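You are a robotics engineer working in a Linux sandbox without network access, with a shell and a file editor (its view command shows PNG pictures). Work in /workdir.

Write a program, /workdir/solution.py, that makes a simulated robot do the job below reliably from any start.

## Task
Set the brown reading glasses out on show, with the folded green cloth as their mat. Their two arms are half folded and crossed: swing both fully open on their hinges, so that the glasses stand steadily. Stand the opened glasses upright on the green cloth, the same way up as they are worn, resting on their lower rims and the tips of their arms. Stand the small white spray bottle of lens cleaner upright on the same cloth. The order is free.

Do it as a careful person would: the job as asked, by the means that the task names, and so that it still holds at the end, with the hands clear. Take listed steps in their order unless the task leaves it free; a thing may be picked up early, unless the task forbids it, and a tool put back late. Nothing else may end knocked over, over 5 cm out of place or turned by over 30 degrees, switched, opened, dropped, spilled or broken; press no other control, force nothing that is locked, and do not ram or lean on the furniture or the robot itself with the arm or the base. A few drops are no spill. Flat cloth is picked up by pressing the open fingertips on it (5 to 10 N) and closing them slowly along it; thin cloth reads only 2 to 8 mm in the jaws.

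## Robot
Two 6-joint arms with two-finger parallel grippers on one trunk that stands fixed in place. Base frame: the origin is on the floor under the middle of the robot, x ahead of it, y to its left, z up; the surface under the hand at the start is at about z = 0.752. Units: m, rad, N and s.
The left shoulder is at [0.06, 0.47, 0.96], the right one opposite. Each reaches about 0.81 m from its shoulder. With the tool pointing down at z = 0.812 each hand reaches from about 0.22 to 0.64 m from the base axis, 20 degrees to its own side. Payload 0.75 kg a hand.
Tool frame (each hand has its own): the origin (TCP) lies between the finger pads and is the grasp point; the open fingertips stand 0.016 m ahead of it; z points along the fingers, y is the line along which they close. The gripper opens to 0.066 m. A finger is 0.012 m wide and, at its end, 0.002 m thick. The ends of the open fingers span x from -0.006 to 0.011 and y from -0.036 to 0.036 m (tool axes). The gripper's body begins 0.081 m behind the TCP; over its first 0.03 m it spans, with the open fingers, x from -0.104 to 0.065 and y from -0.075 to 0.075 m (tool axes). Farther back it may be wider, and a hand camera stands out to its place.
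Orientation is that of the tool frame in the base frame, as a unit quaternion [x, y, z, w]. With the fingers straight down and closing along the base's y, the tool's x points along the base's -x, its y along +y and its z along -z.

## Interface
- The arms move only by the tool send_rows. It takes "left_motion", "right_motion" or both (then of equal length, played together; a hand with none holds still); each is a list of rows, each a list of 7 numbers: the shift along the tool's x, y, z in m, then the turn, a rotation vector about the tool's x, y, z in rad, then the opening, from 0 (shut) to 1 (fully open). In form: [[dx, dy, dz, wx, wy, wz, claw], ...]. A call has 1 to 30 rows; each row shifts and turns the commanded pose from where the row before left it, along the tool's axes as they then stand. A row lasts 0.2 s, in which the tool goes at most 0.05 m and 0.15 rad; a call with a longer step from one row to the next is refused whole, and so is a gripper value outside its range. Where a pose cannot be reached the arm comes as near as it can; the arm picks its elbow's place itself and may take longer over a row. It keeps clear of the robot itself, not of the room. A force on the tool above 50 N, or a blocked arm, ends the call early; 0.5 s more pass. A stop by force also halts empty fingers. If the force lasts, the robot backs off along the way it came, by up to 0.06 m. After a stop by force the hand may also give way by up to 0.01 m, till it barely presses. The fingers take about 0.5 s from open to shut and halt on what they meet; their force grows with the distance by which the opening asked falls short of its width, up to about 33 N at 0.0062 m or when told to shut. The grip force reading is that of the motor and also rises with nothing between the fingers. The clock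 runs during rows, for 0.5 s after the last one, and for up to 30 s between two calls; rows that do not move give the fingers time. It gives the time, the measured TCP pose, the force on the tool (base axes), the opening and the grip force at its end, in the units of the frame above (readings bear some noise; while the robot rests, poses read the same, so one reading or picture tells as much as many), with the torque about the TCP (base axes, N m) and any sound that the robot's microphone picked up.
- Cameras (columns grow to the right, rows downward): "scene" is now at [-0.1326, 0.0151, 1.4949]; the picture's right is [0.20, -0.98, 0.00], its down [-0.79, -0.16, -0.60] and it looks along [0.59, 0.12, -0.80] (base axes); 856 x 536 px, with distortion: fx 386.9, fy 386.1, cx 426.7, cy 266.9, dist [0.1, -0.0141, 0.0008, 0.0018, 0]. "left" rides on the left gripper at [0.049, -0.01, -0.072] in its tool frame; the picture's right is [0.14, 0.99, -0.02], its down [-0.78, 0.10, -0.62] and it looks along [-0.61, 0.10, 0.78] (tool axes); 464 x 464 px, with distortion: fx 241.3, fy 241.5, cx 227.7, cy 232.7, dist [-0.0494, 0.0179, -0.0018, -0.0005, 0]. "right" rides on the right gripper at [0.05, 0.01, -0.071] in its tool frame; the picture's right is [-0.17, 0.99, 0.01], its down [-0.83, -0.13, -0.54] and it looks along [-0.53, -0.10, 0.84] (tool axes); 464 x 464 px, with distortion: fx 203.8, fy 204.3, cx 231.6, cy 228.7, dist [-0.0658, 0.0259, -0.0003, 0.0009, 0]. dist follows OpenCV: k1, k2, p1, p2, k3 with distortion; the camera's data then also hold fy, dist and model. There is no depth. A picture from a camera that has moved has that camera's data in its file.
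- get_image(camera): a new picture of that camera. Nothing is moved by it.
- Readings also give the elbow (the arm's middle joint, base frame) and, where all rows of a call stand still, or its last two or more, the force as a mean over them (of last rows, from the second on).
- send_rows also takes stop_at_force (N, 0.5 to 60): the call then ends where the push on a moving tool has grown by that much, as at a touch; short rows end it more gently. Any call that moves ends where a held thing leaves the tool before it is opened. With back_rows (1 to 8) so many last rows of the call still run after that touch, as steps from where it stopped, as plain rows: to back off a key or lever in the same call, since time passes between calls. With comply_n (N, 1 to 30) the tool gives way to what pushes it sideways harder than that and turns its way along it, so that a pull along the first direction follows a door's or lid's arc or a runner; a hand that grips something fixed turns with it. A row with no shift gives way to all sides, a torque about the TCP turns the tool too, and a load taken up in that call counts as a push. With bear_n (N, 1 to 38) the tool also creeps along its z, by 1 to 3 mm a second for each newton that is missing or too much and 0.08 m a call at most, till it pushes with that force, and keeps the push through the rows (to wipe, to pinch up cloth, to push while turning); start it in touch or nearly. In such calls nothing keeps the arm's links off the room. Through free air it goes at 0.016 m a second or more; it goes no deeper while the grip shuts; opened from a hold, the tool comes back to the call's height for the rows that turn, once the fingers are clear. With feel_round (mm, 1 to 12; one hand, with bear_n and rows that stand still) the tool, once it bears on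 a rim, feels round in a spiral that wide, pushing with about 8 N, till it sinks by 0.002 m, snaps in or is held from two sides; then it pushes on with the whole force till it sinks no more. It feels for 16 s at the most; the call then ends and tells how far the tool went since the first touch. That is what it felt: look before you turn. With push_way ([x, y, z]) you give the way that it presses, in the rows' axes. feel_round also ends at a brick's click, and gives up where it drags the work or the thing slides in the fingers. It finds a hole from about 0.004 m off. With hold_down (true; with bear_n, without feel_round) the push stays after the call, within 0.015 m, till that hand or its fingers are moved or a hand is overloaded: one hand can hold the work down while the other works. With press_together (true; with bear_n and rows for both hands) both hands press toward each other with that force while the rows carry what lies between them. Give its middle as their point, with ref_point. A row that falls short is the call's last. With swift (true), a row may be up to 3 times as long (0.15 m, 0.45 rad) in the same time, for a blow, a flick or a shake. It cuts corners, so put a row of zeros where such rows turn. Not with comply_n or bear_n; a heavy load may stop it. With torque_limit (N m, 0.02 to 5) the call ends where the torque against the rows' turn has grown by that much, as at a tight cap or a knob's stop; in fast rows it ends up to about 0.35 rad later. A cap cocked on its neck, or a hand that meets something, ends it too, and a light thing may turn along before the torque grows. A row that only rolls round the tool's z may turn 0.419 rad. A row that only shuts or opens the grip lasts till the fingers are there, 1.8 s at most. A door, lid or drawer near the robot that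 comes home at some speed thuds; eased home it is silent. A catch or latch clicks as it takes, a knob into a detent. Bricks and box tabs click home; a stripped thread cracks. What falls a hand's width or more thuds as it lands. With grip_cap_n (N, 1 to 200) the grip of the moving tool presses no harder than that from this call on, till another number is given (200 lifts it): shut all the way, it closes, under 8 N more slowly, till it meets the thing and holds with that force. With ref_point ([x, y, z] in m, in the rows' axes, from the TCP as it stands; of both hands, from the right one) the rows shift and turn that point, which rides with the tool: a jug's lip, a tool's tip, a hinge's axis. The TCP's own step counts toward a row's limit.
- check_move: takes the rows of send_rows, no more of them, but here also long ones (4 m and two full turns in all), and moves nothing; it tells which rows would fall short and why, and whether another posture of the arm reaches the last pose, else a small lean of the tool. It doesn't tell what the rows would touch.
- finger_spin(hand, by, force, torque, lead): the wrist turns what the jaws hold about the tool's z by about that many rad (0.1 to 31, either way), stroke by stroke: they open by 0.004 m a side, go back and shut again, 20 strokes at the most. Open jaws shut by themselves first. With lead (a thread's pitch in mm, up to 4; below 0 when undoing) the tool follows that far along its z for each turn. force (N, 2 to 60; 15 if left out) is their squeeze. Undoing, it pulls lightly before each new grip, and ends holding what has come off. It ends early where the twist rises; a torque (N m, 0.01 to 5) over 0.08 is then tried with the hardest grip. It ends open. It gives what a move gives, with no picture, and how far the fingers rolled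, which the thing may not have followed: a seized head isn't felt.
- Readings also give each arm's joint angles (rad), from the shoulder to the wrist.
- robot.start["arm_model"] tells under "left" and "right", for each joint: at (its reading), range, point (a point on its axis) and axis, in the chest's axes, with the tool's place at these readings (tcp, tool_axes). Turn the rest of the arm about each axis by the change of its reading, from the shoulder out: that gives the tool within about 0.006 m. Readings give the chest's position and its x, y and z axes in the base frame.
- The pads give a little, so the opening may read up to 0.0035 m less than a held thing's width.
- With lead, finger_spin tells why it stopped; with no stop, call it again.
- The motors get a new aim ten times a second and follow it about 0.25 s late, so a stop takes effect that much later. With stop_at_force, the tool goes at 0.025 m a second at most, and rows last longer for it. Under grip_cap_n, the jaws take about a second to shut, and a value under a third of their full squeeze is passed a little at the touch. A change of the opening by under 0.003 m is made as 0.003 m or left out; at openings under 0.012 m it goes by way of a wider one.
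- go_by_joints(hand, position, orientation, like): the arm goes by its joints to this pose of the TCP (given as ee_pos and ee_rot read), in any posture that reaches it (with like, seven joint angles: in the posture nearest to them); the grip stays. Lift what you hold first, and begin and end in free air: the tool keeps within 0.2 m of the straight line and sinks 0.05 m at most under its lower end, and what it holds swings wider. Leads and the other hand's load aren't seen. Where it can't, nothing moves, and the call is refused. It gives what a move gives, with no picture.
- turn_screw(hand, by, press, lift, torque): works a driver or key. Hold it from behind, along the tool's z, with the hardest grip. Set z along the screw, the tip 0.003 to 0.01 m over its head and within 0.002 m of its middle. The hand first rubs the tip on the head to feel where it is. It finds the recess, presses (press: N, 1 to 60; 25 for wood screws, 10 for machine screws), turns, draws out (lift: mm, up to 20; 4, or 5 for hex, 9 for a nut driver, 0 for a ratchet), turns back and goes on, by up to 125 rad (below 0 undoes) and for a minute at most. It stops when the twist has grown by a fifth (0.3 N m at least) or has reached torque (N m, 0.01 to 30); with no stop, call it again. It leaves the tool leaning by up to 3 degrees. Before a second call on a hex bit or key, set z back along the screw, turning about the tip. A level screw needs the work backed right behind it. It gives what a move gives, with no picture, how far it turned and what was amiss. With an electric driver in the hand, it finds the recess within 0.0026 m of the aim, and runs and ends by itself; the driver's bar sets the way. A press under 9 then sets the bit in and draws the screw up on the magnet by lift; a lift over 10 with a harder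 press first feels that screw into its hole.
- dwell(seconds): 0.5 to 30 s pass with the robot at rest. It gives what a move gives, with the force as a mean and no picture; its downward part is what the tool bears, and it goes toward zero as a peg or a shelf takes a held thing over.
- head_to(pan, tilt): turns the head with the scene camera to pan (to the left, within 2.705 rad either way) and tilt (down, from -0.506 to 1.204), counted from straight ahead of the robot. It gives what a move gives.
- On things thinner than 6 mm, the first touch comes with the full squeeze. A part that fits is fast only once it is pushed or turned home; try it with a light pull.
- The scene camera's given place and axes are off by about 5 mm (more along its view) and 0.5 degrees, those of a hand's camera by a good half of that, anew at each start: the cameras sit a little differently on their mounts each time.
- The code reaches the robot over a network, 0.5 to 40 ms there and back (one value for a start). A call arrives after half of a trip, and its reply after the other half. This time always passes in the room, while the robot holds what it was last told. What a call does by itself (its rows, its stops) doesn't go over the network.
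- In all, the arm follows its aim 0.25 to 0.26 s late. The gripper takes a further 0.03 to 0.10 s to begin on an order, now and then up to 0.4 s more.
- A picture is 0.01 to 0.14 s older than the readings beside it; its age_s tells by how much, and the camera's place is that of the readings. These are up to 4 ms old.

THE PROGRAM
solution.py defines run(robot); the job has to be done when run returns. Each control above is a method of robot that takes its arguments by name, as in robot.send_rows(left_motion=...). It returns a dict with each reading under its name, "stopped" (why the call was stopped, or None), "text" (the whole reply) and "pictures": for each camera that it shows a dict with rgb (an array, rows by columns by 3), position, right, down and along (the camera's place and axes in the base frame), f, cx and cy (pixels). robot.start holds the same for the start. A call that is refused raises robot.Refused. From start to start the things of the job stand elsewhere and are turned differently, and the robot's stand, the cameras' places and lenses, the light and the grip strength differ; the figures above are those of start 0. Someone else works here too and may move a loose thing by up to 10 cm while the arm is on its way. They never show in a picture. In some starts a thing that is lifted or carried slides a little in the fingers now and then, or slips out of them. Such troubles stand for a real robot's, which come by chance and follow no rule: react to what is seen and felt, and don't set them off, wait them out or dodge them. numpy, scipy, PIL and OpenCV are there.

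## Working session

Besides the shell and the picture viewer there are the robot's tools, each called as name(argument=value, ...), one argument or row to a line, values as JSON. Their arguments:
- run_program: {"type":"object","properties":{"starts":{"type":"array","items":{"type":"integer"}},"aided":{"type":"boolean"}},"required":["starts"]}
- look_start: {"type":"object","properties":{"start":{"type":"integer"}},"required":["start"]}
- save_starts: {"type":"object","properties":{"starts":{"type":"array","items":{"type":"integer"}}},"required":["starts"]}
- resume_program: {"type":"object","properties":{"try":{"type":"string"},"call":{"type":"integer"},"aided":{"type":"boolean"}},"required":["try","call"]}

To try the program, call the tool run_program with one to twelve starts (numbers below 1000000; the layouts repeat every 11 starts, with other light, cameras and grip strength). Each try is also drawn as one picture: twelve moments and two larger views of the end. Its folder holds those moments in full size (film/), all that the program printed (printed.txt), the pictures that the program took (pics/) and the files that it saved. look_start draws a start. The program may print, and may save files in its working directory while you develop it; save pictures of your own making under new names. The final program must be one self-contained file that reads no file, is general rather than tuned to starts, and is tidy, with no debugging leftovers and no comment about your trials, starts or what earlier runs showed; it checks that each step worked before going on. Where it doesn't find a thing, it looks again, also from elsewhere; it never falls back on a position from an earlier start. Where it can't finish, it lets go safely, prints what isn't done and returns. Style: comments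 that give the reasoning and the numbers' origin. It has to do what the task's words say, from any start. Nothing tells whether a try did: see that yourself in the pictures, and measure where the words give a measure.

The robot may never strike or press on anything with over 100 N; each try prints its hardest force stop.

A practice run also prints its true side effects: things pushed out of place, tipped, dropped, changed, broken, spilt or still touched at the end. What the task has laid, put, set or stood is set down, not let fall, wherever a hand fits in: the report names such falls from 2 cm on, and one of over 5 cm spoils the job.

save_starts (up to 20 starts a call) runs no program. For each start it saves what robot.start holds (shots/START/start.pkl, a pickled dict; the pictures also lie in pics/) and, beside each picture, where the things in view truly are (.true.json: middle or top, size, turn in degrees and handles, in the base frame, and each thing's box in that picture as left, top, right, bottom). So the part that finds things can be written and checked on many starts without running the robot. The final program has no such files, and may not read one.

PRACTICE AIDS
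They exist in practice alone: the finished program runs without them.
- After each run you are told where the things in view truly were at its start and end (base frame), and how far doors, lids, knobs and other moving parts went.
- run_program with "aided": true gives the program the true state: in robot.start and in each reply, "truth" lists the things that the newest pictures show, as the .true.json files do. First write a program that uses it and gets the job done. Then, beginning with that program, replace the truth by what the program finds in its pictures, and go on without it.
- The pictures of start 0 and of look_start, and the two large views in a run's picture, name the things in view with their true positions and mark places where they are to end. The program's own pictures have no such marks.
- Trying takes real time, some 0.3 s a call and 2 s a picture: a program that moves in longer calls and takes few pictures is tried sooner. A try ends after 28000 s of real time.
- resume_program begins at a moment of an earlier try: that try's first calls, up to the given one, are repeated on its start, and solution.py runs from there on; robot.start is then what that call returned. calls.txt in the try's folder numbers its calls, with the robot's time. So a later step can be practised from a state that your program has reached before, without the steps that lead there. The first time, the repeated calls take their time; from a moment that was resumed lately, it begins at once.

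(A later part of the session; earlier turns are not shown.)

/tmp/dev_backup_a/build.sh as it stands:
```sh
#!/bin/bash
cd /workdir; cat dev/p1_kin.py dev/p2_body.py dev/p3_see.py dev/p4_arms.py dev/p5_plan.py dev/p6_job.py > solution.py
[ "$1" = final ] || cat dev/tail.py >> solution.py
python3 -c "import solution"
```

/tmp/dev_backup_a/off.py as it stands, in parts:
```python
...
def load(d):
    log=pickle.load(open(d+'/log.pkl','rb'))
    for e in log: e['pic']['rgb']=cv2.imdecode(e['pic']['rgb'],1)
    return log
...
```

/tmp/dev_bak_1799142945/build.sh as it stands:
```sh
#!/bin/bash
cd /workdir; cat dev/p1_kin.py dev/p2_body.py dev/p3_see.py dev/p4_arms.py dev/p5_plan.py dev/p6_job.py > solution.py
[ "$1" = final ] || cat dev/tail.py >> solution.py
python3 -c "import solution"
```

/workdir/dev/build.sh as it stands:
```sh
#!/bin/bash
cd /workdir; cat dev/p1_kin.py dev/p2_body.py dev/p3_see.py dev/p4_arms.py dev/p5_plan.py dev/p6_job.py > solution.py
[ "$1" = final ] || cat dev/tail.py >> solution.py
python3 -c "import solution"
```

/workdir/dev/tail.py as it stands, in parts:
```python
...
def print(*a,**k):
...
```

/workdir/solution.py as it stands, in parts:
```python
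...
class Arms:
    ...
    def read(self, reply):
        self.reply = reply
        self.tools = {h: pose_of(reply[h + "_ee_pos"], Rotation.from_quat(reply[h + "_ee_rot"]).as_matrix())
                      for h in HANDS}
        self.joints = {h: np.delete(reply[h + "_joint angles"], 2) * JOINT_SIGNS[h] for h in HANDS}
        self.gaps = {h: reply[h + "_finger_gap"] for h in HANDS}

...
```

run_program(
  starts=[352,353,354,355,356,357],
  aided=true,
)

```text
start 352: the program ran to its end; ended at 407 s after 193 calls; force stops 0; side effects: none; picture: runs/050_start352/film.png
truly, at the start (base frame, m): reading glasses left temple middle [0.476, -0.09, 0.773], turned to 34.1 degrees (shut 84.0, open 0.0); reading glasses right temple middle [0.496, -0.109, 0.774], turned to 40.8 degrees (shut 88.0, open 0.0); reading glasses middle [0.54, -0.067, 0.774], turned 124.0 degrees; folded cleaning cloth middle [0.316, 0.162, 0.762]; spray bottle middle [0.553, 0.088, 0.795], turned -130.0 degrees; cleaner lid middle [0.488, -0.447, 0.846], turned to -0.0 degrees (shut 0.0, open 98.0); lens brush middle [0.556, -0.31, 0.76], turned -38.0 degrees; ultrasonic cleaner middle [0.477, -0.446, 0.795], turned -95.0 degrees; cleaner start button middle [0.421, -0.501, 0.836], slid to -0.0 (shut 0.0, open 0.002); thumb stick middle [0.669, -0.18, 0.806], turned to 0.0 degrees (shut 0.0, open 20.0); lower controller button middle [0.683, -0.198, 0.801], slid to -0.0 (shut 0.0, open 0.002); game controller middle [0.664, -0.224, 0.778], turned -29.0 degrees; upper controller button middle [0.697, -0.19, 0.802], slid to -0.0 (shut 0.0, open 0.002); keyboard middle [0.669, -0.489, 1.042], turned -99.0 degrees; spray cap middle [0.553, 0.088, 0.852],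 turned -130.0 degrees; spray pump middle [0.553, 0.088, 0.803], turned -130.0 degrees
truly, at the end (base frame, m): reading glasses left temple middle [0.356, 0.217, 0.788], turned to 0.9 degrees (shut 84.0, open 0.0); reading glasses right temple middle [0.263, 0.147, 0.788], turned to 0.2 degrees (shut 88.0, open 0.0); reading glasses middle [0.358, 0.118, 0.787], turned 37.0 degrees; folded cleaning cloth middle [0.316, 0.162, 0.761]; spray bottle middle [0.317, 0.166, 0.806], turned -121.0 degrees; cleaner start button middle [0.421, -0.501, 0.836], slid to -0.0 (shut 0.0, open 0.002); cleaner lid middle [0.488, -0.447, 0.846], turned to -0.0 degrees (shut 0.0, open 98.0); keyboard middle [0.669, -0.489, 1.042], turned -99.0 degrees; ultrasonic cleaner middle [0.477, -0.446, 0.795], turned -95.0 degrees; refill cap middle [0.405, -0.66, 0.853], turned -105.0 degrees; spray button middle [0.317, 0.167, 0.865], slid to -0.0 (shut 0.0, open 0.004); spray cap middle [0.317, 0.167, 0.862], turned -121.0 degrees; refill bottle middle [0.405, -0.66, 0.806], turned -105.0 degrees; lens brush middle [0.556, -0.31, 0.76], turned -38.0 degrees; spray pump middle [0.317, 0.166, 0.814], turned -121.0 degrees; monitor power button middle [0.776, -0.367, 1.127], slid to -0.0 (shut 0.0, open 0.002)
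truly, parts that move: reading glasses left temple turns from 84 (shut) to 0 (open) degrees: 34.1 at the start, -0 to 34.1 on the way, 0.9 at the end; reading glasses right temple turns from 88 (shut) to 0 (open) degrees: 40.8 at the start, -0 to 41.2 on the way, 0.2 at the end; cleaner lid turns from 0 (shut) to 98 (open) degrees: -0 at the start, -0 to -0 on the way, -0 at the end; cleaner start button slides from 0 (shut) to 2 (open) mm: -0 at the start, -0 to -0 on the way, -0 at the end; thumb stick turns from 0 (shut) to 20 (open) degrees: 0 at the start, 0 to 0 on the way, 0 at the end; lower controller button slides from 0 (shut) to 2 (open) mm: -0 at the start, -0 to -0 on the way, -0 at the end; upper controller button slides from 0 (shut) to 2 (open) mm: -0 at the start, -0 to -0 on the way, -0 at the end; monitor power button slides from 0 (shut) to 2 (open) mm: -0 at the start, -0 to -0 on the way, -0 at the end
SHIFT glasses [17 -30] at 19
@22 Setback: the glasses: not where expected
SHIFT cloth [85 -15] at 71
@81 Setback: the cloth: not where expected
SHIFT bottle [27 -3] at 139
@141 Setback: the bottle: not where expected
Done.
TRUE feet [13 15 12 13] z 17 tilt [0 1] fold [0.9 0.2] bottle tilt 0 in 69
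cpu 56 desk 0.7533 [-0.3 -0.1 0.4 -0.1 -1.4 0.7] [0.2 0.2 0.0 -1.8 0.4 -1.0]

start 353: the program ran to its end; ended at 407 s after 206 calls; force stops 0; side effects: none; picture: runs/050_start353/film.png
truly, at the start (base frame, m): reading glasses left temple middle [0.477, -0.122, 0.814], turned to 36.2 degrees (shut 84.0, open 0.0); reading glasses right temple middle [0.482, -0.15, 0.814], turned to 41.9 degrees (shut 88.0, open 0.0); reading glasses middle [0.553, -0.14, 0.816], turned 90.0 degrees; folded cleaning cloth middle [0.39, 0.196, 0.801]; spray bottle middle [0.594, 0.129, 0.836], turned -115.0 degrees; spray cap middle [0.594, 0.129, 0.895], turned -115.0 degrees; spray pump middle [0.594, 0.129, 0.844], turned -115.0 degrees
truly, at the end (base frame, m): reading glasses left temple middle [0.418, 0.124, 0.828], turned to -0.0 degrees (shut 84.0, open 0.0); reading glasses right temple middle [0.405, 0.263, 0.83], turned to 0.2 degrees (shut 88.0, open 0.0); reading glasses middle [0.317, 0.185, 0.827], turned -85.0 degrees; folded cleaning cloth middle [0.39, 0.196, 0.8]; spray bottle middle [0.387, 0.185, 0.847], turned -29.0 degrees; cleaner start button middle [0.546, -0.494, 0.879], slid to -0.0 (shut 0.0, open 0.002); cleaner lid middle [0.609, -0.429, 0.889], turned to -0.0 degrees (shut 0.0, open 98.0); spray button middle [0.388, 0.184, 0.909], slid to -0.0 (shut 0.0, open 0.004); spray cap middle [0.388, 0.184, 0.906], turned -29.0 degrees; ultrasonic cleaner middle [0.598, -0.43, 0.835], turned -89.0 degrees; spray pump middle [0.387, 0.185, 0.855], turned -29.0 degrees
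truly, parts that move: reading glasses left temple turns from 84 (shut) to 0 (open) degrees: 36.2 at the start, -0 to 36.2 on the way, -0 at the end; reading glasses right temple turns from 88 (shut) to 0 (open) degrees: 41.9 at the start, -0 to 42.1 on the way, 0.2 at the end; cleaner start button slides from 0 (shut) to 2 (open) mm: -0 at the start, -0 to -0 on the way, -0 at the end; cleaner lid turns from 0 (shut) to 98 (open) degrees: -0 at the start, -0 to -0 on the way, -0 at the end; thumb stick turns from 0 (shut) to 20 (open) degrees: 0 at the start, 0 to 0 on the way, 0 at the end; blue glasses case lid turns from 0 (shut) to 100 (open) degrees: 100 at the start, 100 to 100 on the way, 100 at the end; spray button slides from 0 (shut) to 4 (open) mm: -0 at the start, -0 to -0 on the way, -0 at the end; grey sunglasses right temple turns from 88 (shut) to 0 (open) degrees: 88.4 at the start, 88.4 to 88.4 on the way, 88.4 at the end
SHIFT glasses [-37 50] at 21
@23 Setback: the glasses: not where expected
SHIFT cloth [-50 0] at 70
@109 Setback: the cloth: not where expected
SHIFT bottle [7 -34] at 158
@160 Setback: the bottle: not where expected
Done.
TRUE feet [3 5 9 8] z 16 tilt [1 1] fold [-0.0 0.2] bottle tilt 1 in 73
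cpu 56 desk 0.7904 [-0.8 -0.1 0.6 1.4 -0.4 -0.1] [1.2 0.4 0.0 -3.9 1.2 3.0]

start 354: the program ran to its end; ended at 430 s after 215 calls; force stops 0; side effects: none; picture: runs/050_start354/film.png
truly, at the start (base frame, m): reading glasses left temple middle [0.474, -0.131, 0.704], turned to 35.7 degrees (shut 84.0, open 0.0); reading glasses right temple middle [0.501, -0.127, 0.705], turned to 41.6 degrees (shut 88.0, open 0.0); reading glasses middle [0.494, -0.063, 0.705], turned 177.0 degrees; folded cleaning cloth middle [0.292, 0.019, 0.691]; spray bottle middle [0.53, 0.073, 0.722], turned -113.0 degrees; cleaner lid middle [0.498, -0.426, 0.768], turned to -0.0 degrees (shut 0.0, open 98.0); keyboard middle [0.66, -0.498, 0.949], turned -91.0 degrees; cleaner start button middle [0.438, -0.478, 0.76], slid to -0.0 (shut 0.0, open 0.001); spray cap middle [0.53, 0.073, 0.774], turned -113.0 degrees; ultrasonic cleaner middle [0.488, -0.425, 0.722], turned -93.0 degrees; spray pump middle [0.53, 0.073, 0.729], turned -113.0 degrees; lens brush middle [0.491, -0.211, 0.689], turned 16.0 degrees; upper controller button middle [0.662, -0.243, 0.728], slid to -0.0 (shut 0.0, open 0.001); thumb stick middle [0.678, -0.22, 0.732], turned to 0.0 degrees (shut 0.0, open 20.0); game controller middle [0.64, -0.204, 0.706], turned -134.0 degrees; refill cap middle [0.437, -0.639, 0.779], turned -49.0 degrees
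truly, at the end (base frame, m): reading glasses left temple middle [0.367, 0.005, 0.714], turned to 0.3 degrees (shut 84.0, open 0.0); reading glasses right temple middle [0.254, 0.059, 0.717], turned to 0.0 degrees (shut 88.0, open 0.0); reading glasses middle [0.274, -0.045, 0.716], turned -26.0 degrees; folded cleaning cloth middle [0.293, 0.019, 0.69]; spray bottle middle [0.293, 0.022, 0.732], turned 144.0 degrees; cleaner start button middle [0.438, -0.478, 0.76], slid to -0.0 (shut 0.0, open 0.001); keyboard middle [0.66, -0.498, 0.949], turned -91.0 degrees; cleaner lid middle [0.498, -0.426, 0.768], turned to -0.0 degrees (shut 0.0, open 98.0); refill cap middle [0.437, -0.639, 0.779], turned -49.0 degrees; ultrasonic cleaner middle [0.488, -0.425, 0.722], turned -93.0 degrees; monitor power button middle [0.761, -0.342, 1.029], slid to -0.0 (shut 0.0, open 0.001)
truly, parts that move: reading glasses left temple turns from 84 (shut) to 0 (open) degrees: 35.7 at the start, -0 to 35.7 on the way, 0.3 at the end; reading glasses right temple turns from 88 (shut) to 0 (open) degrees: 41.6 at the start, -0 to 41.6 on the way, 0 at the end; cleaner lid turns from 0 (shut) to 98 (open) degrees: -0 at the start, -0 to -0 on the way, -0 at the end; cleaner start button slides from 0 (shut) to 1 (open) mm: -0 at the start, -0 to -0 on the way, -0 at the end; upper controller button slides from 0 (shut) to 1 (open) mm: -0 at the start, -0 to -0 on the way, -0 at the end; thumb stick turns from 0 (shut) to 20 (open) degrees: 0 at the start, 0 to 0 on the way, 0 at the end; monitor power button slides from 0 (shut) to 1 (open) mm: -0 at the start, -0 to -0 on the way, -0 at the end; lower controller button slides from 0 (shut) to 1 (open) mm: -0 at the start, -0 to -0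 on the way, -0 at the end
SHIFT glasses [29 12] at 20
@22 Setback: the glasses: not where expected
SHIFT cloth [-6 88] at 72
@110 Setback: the cloth: not where expected
SHIFT bottle [-28 3] at 167
@169 Setback: the bottle: not where expected
Done.
TRUE feet [0 3 1 3] z 14 tilt [1 0] fold [0.3 0.0] bottle tilt 4 in 59
cpu 59 desk 0.6857 [-0.8 -0.1 -0.0 2.1 -0.2 4.7] [0.2 0.3 -0.6 -0.4 0.9 -0.4]

start 355: the program ran to its end; ended at 432 s after 220 calls; force stops 0; side effects: none; picture: runs/050_start355/film.png
truly, at the start (base frame, m): reading glasses left temple middle [0.605, -0.224, 0.809], turned to 41.7 degrees (shut 84.0, open 0.0); reading glasses right temple middle [0.595, -0.252, 0.809], turned to 35.8 degrees (shut 88.0, open 0.0); reading glasses middle [0.672, -0.247, 0.809], turned 80.0 degrees; folded cleaning cloth middle [0.383, 0.053, 0.794]; spray bottle middle [0.646, -0.08, 0.83], turned -97.0 degrees; spray cap middle [0.646, -0.08, 0.889], turned -97.0 degrees; spray pump middle [0.646, -0.08, 0.838], turned -97.0 degrees; lens brush middle [0.671, -0.427, 0.793], turned -56.0 degrees; cleaner lid middle [0.659, -0.629, 0.883], turned to -0.0 degrees (shut 0.0, open 98.0); grey sunglasses middle [0.758, 0.035, 0.803], turned -97.0 degrees; blue glasses case middle [0.751, 0.037, 0.796], turned -95.0 degrees; ultrasonic cleaner middle [0.647, -0.63, 0.829], turned -87.0 degrees
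truly, at the end (base frame, m): reading glasses left temple middle [0.302, 0.058, 0.823], turned to 0.1 degrees (shut 84.0, open 0.0); reading glasses right temple middle [0.428, 0.002, 0.821], turned to 0.0 degrees (shut 88.0, open 0.0); reading glasses middle [0.403, 0.115, 0.825], turned 156.0 degrees; folded cleaning cloth middle [0.384, 0.05, 0.793]; spray bottle middle [0.385, 0.05, 0.84], turned -74.0 degrees
truly, parts that move: reading glasses left temple turns from 84 (shut) to 0 (open) degrees: 41.7 at the start, -0 to 41.7 on the way, 0.1 at the end; reading glasses right temple turns from 88 (shut) to 0 (open) degrees: 35.8 at the start, -0 to 35.8 on the way, 0 at the end; cleaner lid turns from 0 (shut) to 98 (open) degrees: -0 at the start, -0 to -0 on the way, -0 at the end; thumb stick turns from 0 (shut) to 20 (open) degrees: 0 at the start, 0 to 0 on the way, 0 at the end; cleaner start button slides from 0 (shut) to 2 (open) mm: -0 at the start, -0 to -0 on the way, -0 at the end; blue glasses case lid turns from 0 (shut) to 100 (open) degrees: 100 at the start, 100 to 100 on the way, 100 at the end; spray button slides from 0 (shut) to 4 (open) mm: -0 at the start, -0 to -0 on the way, -0 at the end; grey sunglasses left temple turns from 84 (shut) to 0 (open) degrees: 83.5 at the start, 83.5 to 83.5 on the way, 83.5 at the end
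SHIFT glasses [-89 -44] at 19
@21 Setback: the glasses: not where expected
SHIFT cloth [-31 91] at 71
@114 Setback: the cloth: not where expected
SHIFT bottle [59 -20] at 172
@174 Setback: the bottle: not where expected
Done.
TRUE feet [11 9 -0 7] z 18 tilt [-1 -1] fold [0.1 0.0] bottle tilt 1 in 67
cpu 64 desk 0.7884 [-1.0 0.4 -0.5 4.2 2.1 -0.2] [-1.1 -0.0 0.2 4.3 -0.2 -0.2]

start 356: the program ran to its end; ended at 364 s after 181 calls; force stops 0; side effects: none; picture: runs/050_start356/film.png
truly, at the start (base frame, m): reading glasses left temple middle [0.486, -0.036, 0.714], turned to 41.6 degrees (shut 84.0, open 0.0); reading glasses right temple middle [0.51, -0.035, 0.714], turned to 36.2 degrees (shut 88.0, open 0.0); reading glasses middle [0.483, 0.022, 0.714], turned -168.0 degrees; folded cleaning cloth middle [0.281, 0.071, 0.703]; spray bottle middle [0.526, 0.144, 0.734], turned -114.0 degrees; spray cap middle [0.526, 0.144, 0.787], turned -114.0 degrees; spray pump middle [0.526, 0.144, 0.741], turned -114.0 degrees; lens brush middle [0.557, -0.144, 0.701], turned 31.0 degrees; cleaner lid middle [0.526, -0.358, 0.781], turned to -0.0 degrees (shut 0.0, open 98.0); ultrasonic cleaner middle [0.516, -0.358, 0.734], turned -91.0 degrees; cleaner start button middle [0.468, -0.413, 0.773], slid to -0.0 (shut 0.0, open 0.001); game controller middle [0.695, -0.155, 0.718], turned -128.0 degrees; grey sunglasses middle [0.653, 0.225, 0.711], turned -100.0 degrees; blue glasses case middle [0.647, 0.227, 0.705], turned -99.0 degrees; thumb stick middle [0.735, -0.166, 0.744], turned to 0.0 degrees (shut 0.0, open 20.0); blue glasses case lid middle [0.695, 0.219, 0.74], turned to 100.0 degrees (shut 0.0, open 100.0)
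truly, at the end (base frame, m): reading glasses left temple middle [0.311, 0.13, 0.725], turned to -0.0 degrees (shut 84.0, open 0.0); reading glasses right temple middle [0.232, 0.051, 0.726], turned to 0.0 degrees (shut 88.0, open 0.0); reading glasses middle [0.326, 0.037, 0.725], turned 45.0 degrees; folded cleaning cloth middle [0.281, 0.071, 0.702]; spray bottle middle [0.285, 0.068, 0.744], turned -143.0 degrees; cleaner start button middle [0.468, -0.413, 0.773], slid to -0.0 (shut 0.0, open 0.001); cleaner lid middle [0.526, -0.358, 0.781], turned to -0.0 degrees (shut 0.0, open 98.0); refill cap middle [0.446, -0.604, 0.788], turned -80.0 degrees; keyboard middle [0.708, -0.458, 0.964], turned -91.0 degrees; ultrasonic cleaner middle [0.516, -0.358, 0.734], turned -91.0 degrees; refill bottle middle [0.446, -0.604, 0.744], turned -80.0 degrees
truly, parts that move: reading glasses left temple turns from 84 (shut) to 0 (open) degrees: 41.6 at the start, -0 to 41.9 on the way, -0 at the end; reading glasses right temple turns from 88 (shut) to 0 (open) degrees: 36.2 at the start, -0 to 36.2 on the way, 0 at the end; cleaner lid turns from 0 (shut) to 98 (open) degrees: -0 at the start, -0 to -0 on the way, -0 at the end; cleaner start button slides from 0 (shut) to 1 (open) mm: -0 at the start, -0 to -0 on the way, -0 at the end; thumb stick turns from 0 (shut) to 20 (open) degrees: 0 at the start, 0 to 0 on the way, 0 at the end; blue glasses case lid turns from 0 (shut) to 100 (open) degrees: 100 at the start, 100 to 100 on the way, 100 at the end; speaker power button slides from 0 (shut) to 1 (open) mm: -0 at the start, -0 to -0 on the way, -0 at the end; monitor power button slides from 0 (shut) to 1 (open) mm: -0 at the start, -0 to -0 on the way, -0 at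 the end
SHIFT glasses [-81 -57] at 19
@21 Setback: the glasses: not where expected
SHIFT cloth [89 -43] at 71
@79 Setback: the cloth: not where expected
#96 !! ["left hand out of reach, approached as far as the arm can: row 7 (row 7: the arm would meet the robot's body; short by 0.01 m and 0.0 rad)"]
SHIFT bottle [-66 10] at 133
@135 Setback: the bottle: not where expected
Done.
TRUE feet [12 13 9 9] z 14 tilt [0 1] fold [-0.0 0.0] bottle tilt 0 in 62
cpu 56 desk 0.6967 [2.5 -0.1 -0.3 -6.4 2.1 -0.9] [1.2 0.0 0.0 -3.4 0.8 -1.3]

start 357: the simulator could not run this start; take another
```

```bash
cd /workdir && cat dev/last.py && python3 dev/last.py 050_start354 050_start355 050_start353 && ls runs/050_start354/film
```

```text
# crops of the last hand picture of the glasses
exec(open('dev/off.py').read()); ims=[]
for d in sys.argv[1:]:
    e=[e for e in load('runs/'+d) if e['cam']!='scene' and any(f[0]=='glasses' for f in e.get('fits',[]))][-1]; v=mkview(e); _,st,eye=[f for f in e['fits'] if f[0]=='glasses'][0]
    o=GLASSES.outline(); p=v.pixels(apply(inverse(eye),GLASSES.placed(st[None],o[0],o[2])[0])); c=(p.min(0)+p.max(0))/2; h=int(np.ptp(p,axis=0).max()*1.45)
    im=cv2.resize(cv2.getRectSubPix((255*(v.rgb/255.)**.7).astype('uint8'),(h,h),tuple(map(float,c))),(420,420),interpolation=cv2.INTER_CUBIC); cv2.putText(im,d[9:],(3,14),0,.5,(255,255,255)); ims.append(im)
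mont(ims,'v/a.png',3,420)
00_0s.png
01_11s.png
02_32s.png
03_44s.png
04_83s.png
05_116s.png
06_148s.png
07_192s.png
08_249s.png
09_295s.png
10_369s.png
11_430s.png
```

View /workdir/v/a.png

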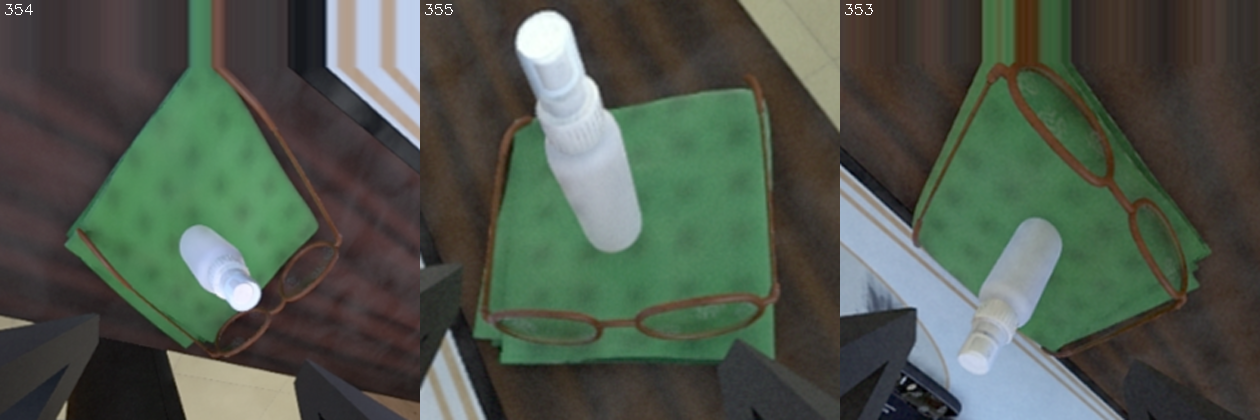

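```bash
cd /workdir && cat > /tmp/tilt.py <<'EOF'
import pickle,sys,glob
for d in sorted(sum([glob.glob('runs/'+p+'*') for p in sys.argv[1:]],[])):
    try: L=pickle.load(open(d+'/log.pkl','rb'))
    except Exception: continue
    o=[(e['n'],round(e['read']['time_s']),e['truth']['spray bottle']['tilt']) for e in L if 'spray bottle' in e['truth']]
    print(d[5:],' '.join(f'{t}s:{a}' for n,t,a in o[-5:]))
EOF
python3 /tmp/tilt.py 047 048 049 050
```

```text
047_start332 1668s:0 1670s:0 1681s:0 1684s:0 1690s:0
047_start333 194s:0 208s:1 213s:1 222s:1 228s:1
047_start404 228s:0 240s:1 246s:1 250s:1 256s:1
047_start426 374s:0 384s:1 391s:1 402s:1 409s:1
047_start459 250s:0 261s:1 268s:1 279s:1 286s:1
048_start332 206s:1 218s:2 226s:2 234s:2 240s:2
048_start335 253s:1 268s:4 273s:4 282s:4 287s:4
048_start336 202s:1 213s:1 218s:1 230s:1 235s:1
048_start338 281s:1 294s:2 301s:2 312s:2 318s:2
048_start340 192s:2 205s:2 211s:2 222s:2 226s:2
048_start341 233s:1 245s:2 251s:2 259s:2 265s:2
049_start342 243s:2 254s:2 260s:2 270s:2 277s:2
049_start343 214s:1 228s:2 236s:2 246s:2 253s:2
049_start344 261s:0 271s:1 278s:1 287s:1 292s:1
049_start345 214s:1 227s:1 233s:1 242s:1 248s:1
049_start346 204s:1 214s:3 220s:3 233s:3 240s:3
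049_start347 232s:1 244s:3 251s:3 260s:3 265s:3
049_start348 184s:1 198s:1 205s:1 214s:1 220s:1
049_start350 231s:1 245s:1 251s:1 260s:1 266s:1
050_start352 369s:0 385s:0 390s:0 400s:0 407s:0
050_start353 365s:1 377s:1 386s:1 400s:1 407s:1
050_start354 392s:0 406s:4 414s:4 423s:4 430s:4
050_start355 400s:0 414s:1 419s:1 427s:1 432s:1
050_start356 333s:0 344s:1 349s:0 358s:0 364s:0
```

```bash
cd /workdir && cat dev/p5_plan.py
```

```text
# ---------------------------------------------------------------- planning
# Choices are weighed by costs: 0 is ideal, 1 is a real drawback, infinite is ruled out.

CARRY_HEIGHT = 0.035  # of a thing's foot over the desk: over the cloth, with room for the arms' errors
OVER_GLASSES = 0.072  # the same, to pass over the glasses on the cloth
UNDER_PLATE = 0.024  # the same, to reach a cloth that lies partly under the robot's plate
# The cloth's loose layers give way under one side of the bottle and tip it. Pressed in with some 10 N,
# which takes a command this far down, they pack into a firm bed.
PRESS_DEPTH = {GLASSES: 0.0, BOTTLE: 0.0125}
BED_DEPTH = 0.004  # below the cloth's top: where the bottle neither drops nor springs up as it is let go
REGRASP = 2.5  # the cost of having to set a thing down and take it anew
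MEETING_PLACE = np.array([0.35, 0.0])  # both hands reach it well
HELD_GAP = {GLASSES: 0.004, BOTTLE: 2 * BOTTLE.RADIUS}
OPEN_GAP = {GLASSES: 0.026, BOTTLE: 0.058}


def in_order(costs):
    """Indices of the finite costs, the least first."""
    costs = np.asarray(costs)
    return [i for i in np.argsort(costs) if np.isfinite(costs[i])]


def penalty(room, wanted, least=0.0):
    """0 where there is the wanted room, rising to 1 at the least that will do, infinite below that."""
    return np.where(room < least, np.inf, np.clip((wanted - room) / (wanted - least), 0, None) ** 2)


def level_poses(x, y, z, yaw):
    poses = np.tile(np.eye(4), (len(yaw), 1, 1))
    poses[:, 0, 3], poses[:, 1, 3], poses[:, 2, 3] = x, y, z
    poses[:, :3, :3] = Rotation.from_rotvec(np.outer(yaw, UP)).as_matrix()
    return poses


def attitude(hold):
    """How a thing is carried and set down: upright, unless that would lay the hand on the desk; then on its side."""
    return np.eye(4) if -hold[2, 2] > np.cos(80 * DEG) else pose_of(UP * BOTTLE.RADIUS, rot_x(np.pi / 2))


class Chart:
    """The cheapest ways on which a hand can carry a thing level, over a grid of places and yaws.

    `poses` begins with the goals that were asked for and ends with the start."""
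    STEP, TURN = 0.03, 15 * DEG

    def __init__(self, planner, shape, hand, hold, start, goals=(), height=CARRY_HEIGHT):
        self.hand, self.hold = hand, hold
        self.strain_at = lambda poses: planner.strain(shape, hand, hold, poses)
        places = np.array([MEETING_PLACE, start[:2, 3], planner.pose(CLOTH)[:2, 3]])
        x, y, yaw = grid_of(*[np.arange(along.min() - 0.24, along.max() + 0.25, self.STEP) for along in places.T],
                            np.arange(0, 2 * np.pi - 0.01, self.TURN)).T
        grid = level_poses(x, y, planner.desk + height, yaw) @ attitude(hold)
        self.poses = np.array([*goals, *grid[planner.arms.room(hand, grid @ hold) > 0], start])
        self.strain = self.strain_at(self.poses)
        self.strain[-1] = min(self.strain[-1], 2)
        # In these measures, neighbours on the grid lie 1 apart.
        spots = np.column_stack([self.poses[:, :2, 3] / self.STEP, self.poses[:, :2, 0] / self.TURN])
        a, b = cKDTree(spots).query_pairs(1.75, output_type="ndarray").T
        joints = joints_for(hand, self.poses @ hold)
        swing = abs(joints[a] - joints[b]).max(axis=1)
        effort = 0.02 * (np.linalg.norm(spots[a] - spots[b], axis=1) + swing) * (1 + 2 * (self.strain[a] + self.strain[b]))
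        good = np.isfinite(effort) & (swing < 0.7)  # more than that is a flip of the wrist
        graph = csr_matrix((effort[good] + 1e-9, (a[good], b[good])), shape=(len(spots),) * 2)
        way, self.before = dijkstra(graph, directed=False, indices=len(spots) - 1, return_predecessors=True)
        self.costs = way + self.strain

    def way_to(self, index):
        """Tool poses from the start to this one of the poses, with corners cut where that does no harm."""
        nodes = [index]
        while self.before[nodes[0]] >= 0:
            nodes.insert(0, self.before[nodes[0]])
        way = [self.poses[-1]]
        while len(nodes) > 1:
            for ahead in range(len(nodes) - 1, 0, -1):
                leg = np.array(line(self.poses[nodes[0]], self.poses[nodes[ahead]], 0.018, 0.09))
                swing = abs(np.diff(joints_for(self.hand, [way[-1], *leg] @ self.hold), axis=0)).max()
                if swing < 0.3 and self.strain_at(leg).max() < self.strain[nodes[:ahead + 1]].max() + 0.05:
                    break
            way, nodes = [*way, *leg], nodes[ahead:]
        return way @ self.hold


class Planner:
    """Chooses poses and ways from what is believed; it moves nothing."""

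    def __init__(self, arms):
        self.arms, self.belief = arms, arms.belief
        self.mat = pose_of([0.45, 0, 0])  # the desk mat's front edge; till it is seen, straight ahead
        self.found_at = {}  # where glasses and bottle stood first: the desk is free round these places
        self.regrasp = {GLASSES: REGRASP, BOTTLE: REGRASP}  # grows with each one, so that in the end any way will do

    @property
    def desk(self):
        return self.belief["desk"][0]

    def pose(self, shape):
        return self.belief.pose(shape.name, self.arms)

    def size(self, shape):
        return self.belief[shape.name][6]

    def on_mat(self, points):
        """Points in the desk's axes: how far behind the mat's front edge, how far to the left, how high."""
        return apply(inverse(self.mat), points)

    def hold_of(self, shape, hand):
        """The tool's pose in the axes of the thing it holds."""
        return inverse(self.pose(shape)) @ self.arms.true_tool(hand)

    # ------------------------------------------------------------ keeping clear

    def obstacles(self, but=None):
        return np.vstack([MOUNTS] + [moved_balls(self.pose(s), s.balls(self.belief[s.name]))
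                                     for s in (GLASSES, BOTTLE) if s is not but and s.name in self.belief])

    def arm_now(self, hand):
        return arm_balls(hand, self.arms.true_tool(hand), self.arms.gaps[hand])

    def clearance(self, balls, obstacles):
        """The least distance of an arm's balls from the robot's plate, the desk and other balls."""
        desk = (balls[..., 2] - balls[..., 3] - self.desk - 0.005)[..., FINGER_BALLS:].min(axis=-1)
        return np.min([plate_gap(balls), desk, ball_gap(balls, obstacles)], axis=0)

    def crowding(self, balls):
        """The cost of nearing the crowded part of the desk.

        Behind the things and off to their sides stand cases and gadgets up to 0.1 high,
        and a shelf overhangs from 0.22 up."""
        x, y, z = np.moveaxis(self.on_mat(balls[..., :3]), -1, 0)
        places = self.on_mat(list(self.found_at.values())) if self.found_at else np.array([[0.08, 0, 0]])
        far, middle, _ = places.mean(axis=0)
        aside = np.ptp(places[:, 1]) / 2 + 0.19 - abs(y - middle)
        gap = np.min([block_gap(balls, far + 0.1 - x, z - self.desk - 0.09),
                      block_gap(balls, far - 0.13 - x, aside, z - self.desk - 0.1),
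                      block_gap(balls, far + 0.06 - x, self.desk + 0.22 - z)], axis=0)
        return (np.clip(0.025 - gap, 0, None) / 0.025) ** 2

    def hazard(self, hand, poses, gap, obstacles, wanted=0.03, least=0.005):
        balls = arm_balls(hand, poses, gap)
        return (penalty(self.arms.room(hand, poses), 0.12) + penalty(self.clearance(balls, obstacles), wanted, least)
                + self.crowding(balls))

    def strain(self, shape, hand, hold, poses):
        """What speaks against holding a thing at these poses."""
        obstacles, balls = self.obstacles(but=shape), moved_balls(poses, shape.balls(self.belief[shape.name]))
        return (self.hazard(hand, poses @ hold, HELD_GAP[shape] + 0.02, obstacles) + self.crowding(balls)
                + penalty(np.minimum(ball_gap(balls, obstacles), plate_gap(balls) + 0.005), 0.035, 0.008))

    def swing(self, hand, pose, gap):
        """Joint angles that take an empty hand to a pose, arching as high as it takes to stay clear."""
        start, end = self.arms.true_joints(hand), joints_for(hand, pose)
        obstacles = np.vstack([self.obstacles(), self.arm_now(OTHER[hand])])
        ways = []
        for first, last, aside in itertools.product((0, 0.12, 0.25, 0.45), (0, 0.12, 0.25, 0.45), (0, 0.3)):
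            inward = aside * JOINT_SIGNS[hand][0]  # away from the shelf
            corners = [start, start + [inward, -first, 0, 0, 0, 0], end + [inward, -last, 0, 0, 0, 0], end]
            corners[1:3] = np.clip(corners[1:3], np.minimum(JOINT_LOW[hand], start), np.maximum(JOINT_HIGH[hand], start))
            path = np.vstack([np.linspace(a, b, int(np.linalg.norm((b - a) * [1.8, 1.8, 1.3, 1, 1, 1]) / 0.13) + 2)[1:]
                              for a, b in zip(corners, corners[1:])])
            balls = arm_balls(hand, [tool_at(hand, q) for q in path], gap)
            risk = (np.clip(0.05 - self.clearance(balls, obstacles), 0, None) / 0.02) ** 2 + self.crowding(balls)
            ways.append((risk.max() + 0.1 * risk.sum() + 0.3 * (first + last + 2 * aside), path))
        return min(ways, key=lambda way: way[0])[1]

    def poor_view(self, shape, hand, eyes):
        """What speaks against measuring a thing from these poses of a hand's camera."""
        state, pose = self.belief[shape.name], self.pose(shape)
        points, _, parts = (a[::4] for a in shape.outline(np.array([1.0, 0, 1])))
        points = apply(pose, shape.bent(state[None], points, parts)[0] * state[6])
        rays = points - eyes[:, None, :3, 3]
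        balls = np.vstack([self.arm_now(OTHER[hand]), self.obstacles(but=GLASSES if shape is CLOTH else shape)])
        centres = balls[:, :3] - eyes[:, None, :3, 3]
        along = np.clip(unit(rays) @ centres.transpose(0, 2, 1), 0, np.linalg.norm(rays, axis=2, keepdims=True) - 0.02)
        aside = np.linalg.norm(unit(rays)[:, :, None] * along[..., None] - centres[:, None], axis=-1)
        hidden = ((aside < balls[:, 3]).any(axis=2) | behind_plate(eyes[:, None, :3, 3], rays)
                  | ~self.arms.cameras[hand].shows(rays @ eyes[:, :3, :3]))
        costs = 3 * hidden.mean(axis=1) + 3 * np.max([hidden[:, parts == part].mean(axis=1) for part in set(parts)], axis=0)
        if shape is GLASSES:  # with the front seen edge on, upper and lower rims get mixed up
            costs += 3 * np.clip(0.35 - abs(unit(rays[:, parts == 0].mean(axis=1)) @ pose[:3, 1]), 0, None)
        return costs

    def viewpoint(self, hand, target, distance, slope, shape=None, prefer=None, shun=()):
        """Cost and pose of a hand for a look at a point: near the pose `prefer`, away from the places `shun`."""
        way, mount = heading(target - SHOULDER[hand]), self.arms.cameras[hand].mount
        grid = grid_of((-0.8, -0.4, 0, 0.4, 0.8), np.arange(0.1, 1.2, 0.2), np.arange(-2.5, 2.6, 0.5), (1, 1.25, 1.6, 2))
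        poses = np.array([pose_of(target, leaning(way + turn, lean, roll))
                          @ pose_of(-mount[:3, 3] - self.arms.sights[hand] * distance * farther)
                          for turn, lean, roll, farther in grid])
        prefer = self.arms.true_tool(hand) if prefer is None else prefer
        eyes = (poses @ mount)[:, :3, 3]
        hazard = self.hazard(hand, poses, FULL_GAP, np.vstack([self.obstacles(), self.arm_now(OTHER[hand])]), 0.06, 0.025)
        costs = (np.where(hazard < 4, 2 * hazard, np.inf)
                 + np.clip(self.desk + 0.14 - poses[:, 2, 3], 0, None) / 0.02  # over a bottle, wherever it stands
                 + (self.poor_view(shape, hand, poses @ mount) if shape else 0)
                 + 3 * (grid[:, 3] - 1) + 4 * abs(unit(eyes - target)[:, 2] - np.sin(slope))
                 + 0.3 * abs(joints_for(hand, poses) - joints_for(hand, prefer)).sum(axis=1))
        for place in shun:
            costs += np.clip(0.12 - np.linalg.norm(eyes - place, axis=1), 0, None) / 0.02
        return costs.min(), poses[costs.argmin()]

    # ------------------------------------------------------------ places

    def on_cloth(self, points):
        """How far points lie inside the edge of the cloth's top layer."""
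        corners = CLOTH.TOP_LAYER * self.size(CLOTH)
        inward = unit(np.roll(corners, -1, axis=0) - corners)[:, ::-1] * [1, -1]
        return (apply(inverse(self.pose(CLOTH)), points)[..., :2] @ inward.T - (corners * inward).sum(axis=1)).min(axis=-1)

    def overhang(self, points):
        """How far points lie in front of what is surely desk: the wood reaches some 0.27 m before the mat."""
        return np.clip(-0.21 - self.on_mat(points)[..., 0], 0, None)

    def margin(self, shape, poses):
        """How far all that a thing stands on lies inside the cloth's edge."""
        feet = moved_balls(poses, shape.FEET * self.size(shape))
        return (self.on_cloth(feet[..., :3]) - feet[..., 3]).min(axis=-1)

    def goals(self, shape):
        """Poses at which the thing could stand on the cloth, and their costs."""
        cloth = self.pose(CLOTH)
        x, y, z = cloth[:3, 3] + UP * CLOTH.TOP * self.size(CLOTH)
        yaws = heading(cloth[:3, 0]) + np.arange(0, 360, 5) * DEG
        if shape is GLASSES:
            # Opened, they are nearly as long as the cloth, so each yaw has one best place.
            dx, dy = grid_of(*[np.linspace(-0.021, 0.021, 29)] * 2).T
            poses = np.array([level_poses(x + dx, y + dy, z, np.full(len(dx), yaw)) for yaw in yaws])
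            poses = poses @ pose_of(-GLASSES.FEET[:, :3].mean(axis=0) * self.size(shape))
            margins = self.margin(shape, poses)
            loss = margins.max() - margins.max(axis=1)  # the best margin is only some 7 mm
            costs = loss / 0.002 + np.select([loss > 0.008, loss > 0.005], [np.inf, 2 * REGRASP])
            return poses[np.arange(len(yaws)), margins.argmax(axis=1)], costs
        # The layers lie flattest in the middle, which the glasses leave free.
        dx, dy, yaws = grid_of(*[np.linspace(-0.02, 0.02, 5)] * 2, yaws[::3]).T
        poses = level_poses(x + dx, y + dy, z - BED_DEPTH, yaws)
        apart = ball_gap(moved_balls(poses, shape.balls(self.belief[shape.name])), self.obstacles(but=shape))
        return poses, penalty(apart, 0.035, 0.012) + (np.hypot(dx, dy) / 0.018) ** 2

    def landing(self, shape, hand, tools):
        """What speaks against setting a thing down with the hand at these poses, and backing out."""
        obstacles = self.obstacles(but=shape)
        return np.maximum(self.hazard(hand, tools, OPEN_GAP[shape], obstacles, least=0.008),
                          np.minimum(self.hazard(hand, backed(tools, 0.06), OPEN_GAP[shape], obstacles), 2))

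    def to_cloth(self, shape, hand, hold, start):
        """Cost, chart and goal's index for taking a held thing to above its place on the cloth."""
        goals, costs = self.goals(shape)
        costs += self.landing(shape, hand, shifted(goals, -UP * PRESS_DEPTH[shape]) @ hold)
        plans = []
        for height, drawback in (CARRY_HEIGHT, 0), (OVER_GLASSES, 0.75) if shape is BOTTLE else (UNDER_PLATE, 1.5):
            chart = Chart(self, shape, hand, hold, start, shifted(goals, UP * (height - CLOTH.TOP)), height)
            total = costs + chart.costs[:len(goals)] + drawback
            plans.append((total.min(), chart, total.argmin()))
        return min(plans, key=lambda plan: plan[0])

    def to_spare_place(self, shape, hand, yaw):
        """Chart and index of a bare place on the desk, as near as may be to where both hands reach well."""
        chart = Chart(self, shape, hand, self.hold_of(shape, hand), self.pose(shape))
        balls = moved_balls(chart.poses, shape.balls(self.belief[shape.name]))
        off_cloth = -(self.on_cloth(balls[..., :3]) + balls[..., 3]).max(axis=1)
        down = shifted(chart.poses, -UP * CARRY_HEIGHT) @ chart.hold
        costs = (chart.costs + np.clip((0.03 if shape is GLASSES else 0.09) - off_cloth, 0, None) / 0.005
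                 + np.minimum(self.landing(shape, hand, down), 100) + self.overhang(balls[..., :3]).max(axis=1) / 0.002
                 + np.linalg.norm((chart.poses[:, :2, 3] - MEETING_PLACE) * [1.5, 1], axis=1) / 0.08
                 + abs(np.sin(heading(chart.poses[:, :3, 0].T) - yaw)))
        return chart, costs.argmin()

    # ------------------------------------------------------------ grasps

    def glasses_grasps(self, to_open):
        """Families of like holds (tool poses in the glasses' axes), each with the holds' costs."""
        state, across = self.belief["glasses"], np.arange(-16, 21, 4)

        def family(part, way, along, roll):
            holds = np.array([pose_of(GLASSES.handle(state, part)[0], rot_z(way) @ rot_x(a) @ leaning(0, along * DEG, roll))
                              for a in across * DEG])
            room = ball_gap(hand_balls(holds, OPEN_GAP[GLASSES]), GLASSES.wire(state, *{0, 1, 2} - {part}))
            return holds, abs(across / 10) ** 1.5 + np.minimum(penalty(room, 0.018, 0.012), 10)

        # Across the bridge. Leaning out of the lenses' plane tips the glasses. Leaning within
        # it is harmless, and makes room for the other hand if an arm is to be opened.
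        for along, roll in itertools.product((-46, -36, -18, 0, 18, 36, 46), (0, np.pi)):
            holds, costs = family(0, 0, along, roll)
            yield holds, (costs + ((abs(along) - 38 * to_open) / 38) ** 2
                          + max(along * np.cos(roll) / 55, 0) ** 2)  # on the underside the camera nears the hinge
        # If the bridge is out of reach, they can still be fetched nearer by an arm.
        for part, along, roll in itertools.product(GLASSES.SIDES, (-58, -46, -30, 30, 46), (0, np.pi)):
            holds, costs = family(part, np.pi / 2 + GLASSES.SIDES[part] * state[SIZE + part], along, roll)
            yield holds, costs / 2 + 4

    def bottle_grasps(self):
        """The same for the bottle: round its upper body, with the jaws level."""
        size, up = self.size(BOTTLE), self.pose(BOTTLE)[2, :3]
        if up[2] > 0.7:
            turns, rolls, costs = np.arange(0, 360, 15), [0], {15: 0.25, 30: 0, 45: 0.25, 60: 1}
        else:  # A bottle that lies is taken from above. From the foot's side it can only be laid down in a better place.
            turns, rolls = np.arange(-20, 21, 10), [0, np.pi]
            costs = {50: 0.5, 60: 1, 68: 3, 90: 3, 105: 3, 120: 3.5}
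        for lean, roll in itertools.product(costs, rolls):
            holds = np.array([pose_of(BOTTLE.GRASP * size + 0.004 * up, leaning(way, lean * DEG, roll))
                              for way in heading(-up) + turns * DEG])
            yield holds, costs[lean] + (holds[:, :3, 1] @ up / 0.3) ** 2

    def levelled(self, pose, hold, height):
        """The pose of a grasped thing once it is turned about the fingers to how it is carried, at this height."""
        tool, rest = pose @ hold, attitude(hold)
        top = pose[:3, :3] @ rest[2, :3]
        turn = rot_of(unit(np.cross(top, UP)) * np.arccos(np.clip(top[2], -1, 1)))
        pose = pose_of(tool[:3, 3], turn @ tool[:3, :3]) @ inverse(hold)
        return shifted(pose, UP * (self.desk + height + rest[2, 3] - pose[2, 3]))

    def lift(self, shape, hand, hold):
        """Cost and tool poses of raising a thing to how it is carried.

        To be within the arm's range, a far one may have to be drawn nearer, and one that lies swung round."""
        pose = self.pose(shape)
        rise, height, turns = (0.02, CARRY_HEIGHT, [0]) if pose[2, 2] > 0.7 else (0.08, OVER_GLASSES, range(-150, 151, 30))
        raised, upright = shifted(pose @ hold, UP * rise), self.levelled(pose, hold, height)
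        inward, choices = unit(SHOULDER[hand] - pose[:3, 3]) * [1, 1, 0], []
        for pull, turn in grid_of((0, 0.03, 0.06, 0.12, 0.18), turns):
            way = line(raised, shifted(upright, inward * pull) @ pose_of(rot=rot_z(turn * DEG)) @ hold)
            strain = self.strain(shape, hand, hold, way @ inverse(hold)).max()
            choices.append((strain + 0.01 * len(way) + 3 * pull, line(pose @ hold, raised) + way))
        return min(choices, key=lambda choice: choice[0])

    def choose_grasp(self, shape, part=None):
        """The hand and hold that serve best for all that follows; `part` is an arm to be opened first."""
        pose, obstacles = self.pose(shape), self.obstacles(but=shape)
        choices = []
        for hand in HANDS:
            for holds, costs in self.glasses_grasps(part is not None) if shape is GLASSES else self.bottle_grasps():
                costs = costs + np.max([self.hazard(hand, poses, OPEN_GAP[shape], obstacles) for poses in (
                    pose @ holds, backed(pose @ holds, 0.07), shifted(pose @ holds, UP * CARRY_HEIGHT))], axis=0)
                choices.append((costs.min(), hand, holds[costs.argmin()]))
        best, least, regrasp = None, np.inf, self.regrasp[shape]
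        for cost, hand, hold in sorted(choices, key=lambda choice: choice[0])[:round(10 * regrasp / REGRASP)]:
            if cost < least:
                strain, way = self.lift(shape, hand, hold)
                cost, start = cost + min(strain, 10) / 2, way[-1] @ inverse(hold)
            if cost < least:
                cost += min(self.to_cloth(shape, hand, hold, start)[0], REGRASP / 2 if part else regrasp)
            if cost < least and part:
                cost += min(self.to_push(part, hand, hold, start)[0], 3 * REGRASP)
            if cost < least:
                best, least = (hand, hold), cost
        if best is None:
            raise Setback(f"no hand reaches the {shape.name}")
        return best

    # ------------------------------------------------------------ opening an arm of the glasses

    def push_path(self, part, axes, length, beyond):
        """Poses, in the glasses' axes, of shut fingers that open an arm by pushing at this length from its hinge.

        They are: above the arms, down inside this one, five round the hinge to the stop and
        `beyond` (m) farther, off the arm again, and above. `axes` may hold many tool orientations."""
        state, side = self.belief["glasses"], GLASSES.SIDES[part]
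        size, fold = state[6], max(state[SIZE + part], 0)
        hinge = (GLASSES.HINGE * [side, 1, 1] - UP * np.interp(length, *GLASSES.ARM[:, ::2].T)) * size
        # Where the fingers' four outer edges cross the level of the TCP, which is that of the arm.
        corners = np.vstack([c[1::2] for c in finger_corners(0.0)]) @ np.swapaxes(axes, -1, -2)
        tips, roots = corners[..., [0, 1, 4, 5], :], corners[..., [2, 3, 6, 7], :]
        section = tips + (roots - tips) * np.clip(tips[..., 2:] / (tips - roots)[..., 2:], 0, 1)

        def inside(angle, distance):
            outward, along = rot_z(side * angle)[:, 0] * side, rot_z(side * angle)[:, 1]
            poses = np.tile(np.eye(4), axes.shape[:-2] + (1, 1))
            poses[..., :3, :3] = axes
            poses[..., :3, 3] = (hinge + along * length * size
                                 - outward * ((section @ outward).max(axis=-1, keepdims=True) + distance))
            return poses

        arc = [inside(fold * (1 - t), -beyond * t) for t in np.linspace(0, 1, 5)]
        poses = [inside(fold, 0.007), *arc, inside(0, 0.012)]
        return np.stack([backed(poses[0], 0.055), *poses, backed(poses[-1], 0.055)], axis=-3)

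    def pushes(self, part, hold):
        """The pushes that keep best clear of the holding hand and the other arm: key poses, lengths and costs."""
        axes = np.array([leaning(*angles) for angles in grid_of(range(-195, 16, 15), (30, 38, 45, 52), range(0, 360, 15)) * DEG])
        lengths = np.array([0.5, 0.57, 0.65, 0.74])  # beyond these the arm curves down
        paths = np.concatenate([self.push_path(part, axes, length, 0.004)[:, [0, 1, 4, 6, 8]] for length in lengths])
        lengths, balls = np.repeat(lengths, len(axes)), hand_balls(paths[:, 1:4], 0.0)
        state = self.belief["glasses"]
        past_arm = ball_gap(balls[:, :, :FINGER_BALLS], GLASSES.wire(state, 3 - part)).min(axis=1)
        costs = (3 * penalty(ball_gap(balls, hand_balls(hold, HELD_GAP[GLASSES])).min(axis=1), 0.035, 0.017)
                 + 2 * penalty(past_arm, 0.012, 0.001)
                 + 2 * (1 + paths[:, 0, 2, 2]) + lengths.max() - lengths)  # steep fingers and a long lever
        best = in_order(costs)[:120] if GLASSES.part_at(state, hold) == 0 else []  # only a held front resists the push
        return paths[best], lengths[best], costs[best]

    def to_push(self, part, holder, hold, start):
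        """Cost, chart and index of where to hold the glasses, and the other hand's axes and length for the push."""
        pusher, chart = OTHER[holder], Chart(self, GLASSES, holder, hold, start)
        paths, lengths, costs = self.pushes(part, hold)
        best = (np.inf, chart, None, None, None)
        between_hands = np.where(abs(chart.poses[:, 1, 3]) < 0.2, chart.costs, np.inf)
        for index in in_order(between_hands) if len(paths) else []:
            if chart.costs[index] + costs[0] > best[0]:
                break
            poses = chart.poses[index] @ paths
            totals = chart.costs[index] + costs + penalty(self.arms.room(pusher, poses).min(axis=1), 0.22, 0.05)
            for i in in_order(totals)[:2]:
                if totals[i] < best[0] and np.ptp(joints_for(pusher, poses[i]), axis=0).max() < 1.2:
                    obstacles = np.vstack([self.obstacles(but=GLASSES),
                                           arm_balls(holder, chart.poses[index] @ hold, HELD_GAP[GLASSES])[-6:]])
                    total = totals[i] + self.hazard(pusher, poses[i], 0.0, obstacles).max()
                    if total < best[0]:
                        best = (total, chart, index, paths[i, 0, :3, :3], lengths[i])
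        return best
```

```bash
cd /workdir && dev/build.sh final && wc solution.py && awk 'length>122{print FILENAME":"FNR": "length}' dev/p*.py; cat > /tmp/lint.py <<'EOF'
import ast,re,collections
src=open('/workdir/solution.py').read(); t=ast.parse(src)
loads=collections.Counter(); defs=[]
for n in ast.walk(t):
    if isinstance(n,ast.Name) and isinstance(n.ctx,ast.Load): loads[n.id]+=1
    if isinstance(n,ast.Attribute) and isinstance(n.ctx,ast.Load): loads[n.attr]+=1
    if isinstance(n,(ast.FunctionDef,ast.ClassDef)): defs.append((n.name,n.lineno))
    if isinstance(n,ast.Name) and isinstance(n.ctx,ast.Store): defs.append((n.id,n.lineno))
    if isinstance(n,ast.Attribute) and isinstance(n.ctx,ast.Store): defs.append((n.attr,n.lineno))
    if isinstance(n,(ast.Import,ast.ImportFrom)): defs+=[((a.asname or a.name),n.lineno) for a in n.names]
print('never loaded',[d for d in defs if not loads[d[0]] and not d[0].startswith('_')])
for f in ast.walk(t):
    if isinstance(f,ast.FunctionDef):
        L={n.id for n in ast.walk(f) if isinstance(n,ast.Name) and isinstance(n.ctx,ast.Load)}
        S={n.id for n in ast.walk(f) if isinstance(n,ast.Name) and isinstance(n.ctx,ast.Store)}|{a.arg for a in f.args.args}
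        u=S-L-{'_','self'}
        if u: print(f.name,f.lineno,u)
import builtins
alld={d[0] for d in defs}|{a.arg for f in ast.walk(t) if isinstance(f,(ast.FunctionDef,ast.Lambda)) for a in f.args.args+[x for x in (f.args.vararg,f.args.kwarg) if x]}|set(dir(builtins))|{h.name for h in ast.walk(t) if isinstance(h,ast.ExceptHandler)}
print('undefined',{n.id for n in ast.walk(t) if isinstance(n,ast.Name)}-alld)
EOF
python3 /tmp/lint.py; grep -n -i -E "trial|start [0-9]|starts|earlier|\brun(s)?\b|truth|debug|open\(|print\(" solution.py
```

```text
  2053  13194 109678 solution.py
dev/p4_arms.py:109: 124
dev/p5_plan.py:63: 123
dev/p5_plan.py:179: 124
dev/p5_plan.py:209: 123
dev/p5_plan.py:276: 124
dev/p5_plan.py:318: 123
dev/p5_plan.py:380: 129
dev/p6_job.py:106: 131
dev/p6_job.py:119: 127
dev/p6_job.py:125: 129
dev/p6_job.py:414: 129
never loaded []
likeness 375 {'view', 'state', 'eye'}
shortlist 379 {'view', 'eye', 'slack'}
mishaps 393 {'state'}
bent 397 {'states', 'parts'}
outline 428 {'eye'}
likeness 463 {'view', 'eye'}
pinched 509 {'hold'}
evidence 558 {'width'}
evidence 585 {'width'}
undefined set()
407:    """The unit is the distance of the hinges; x runs to the left hinge, y back along the arms.
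830:    def restore(self, earlier):
831:        vars(self).update(vars(earlier.copy()))
2028:    def run(self):
2039:                print("Setback:", setback)
2048:            print("The hands could not be parked:", setback)
2049:        print("Not done: " + "; ".join(self.undone()) if self.undone() else "Done.")
2052:def run(robot):
2053:    Job(robot).run()
```

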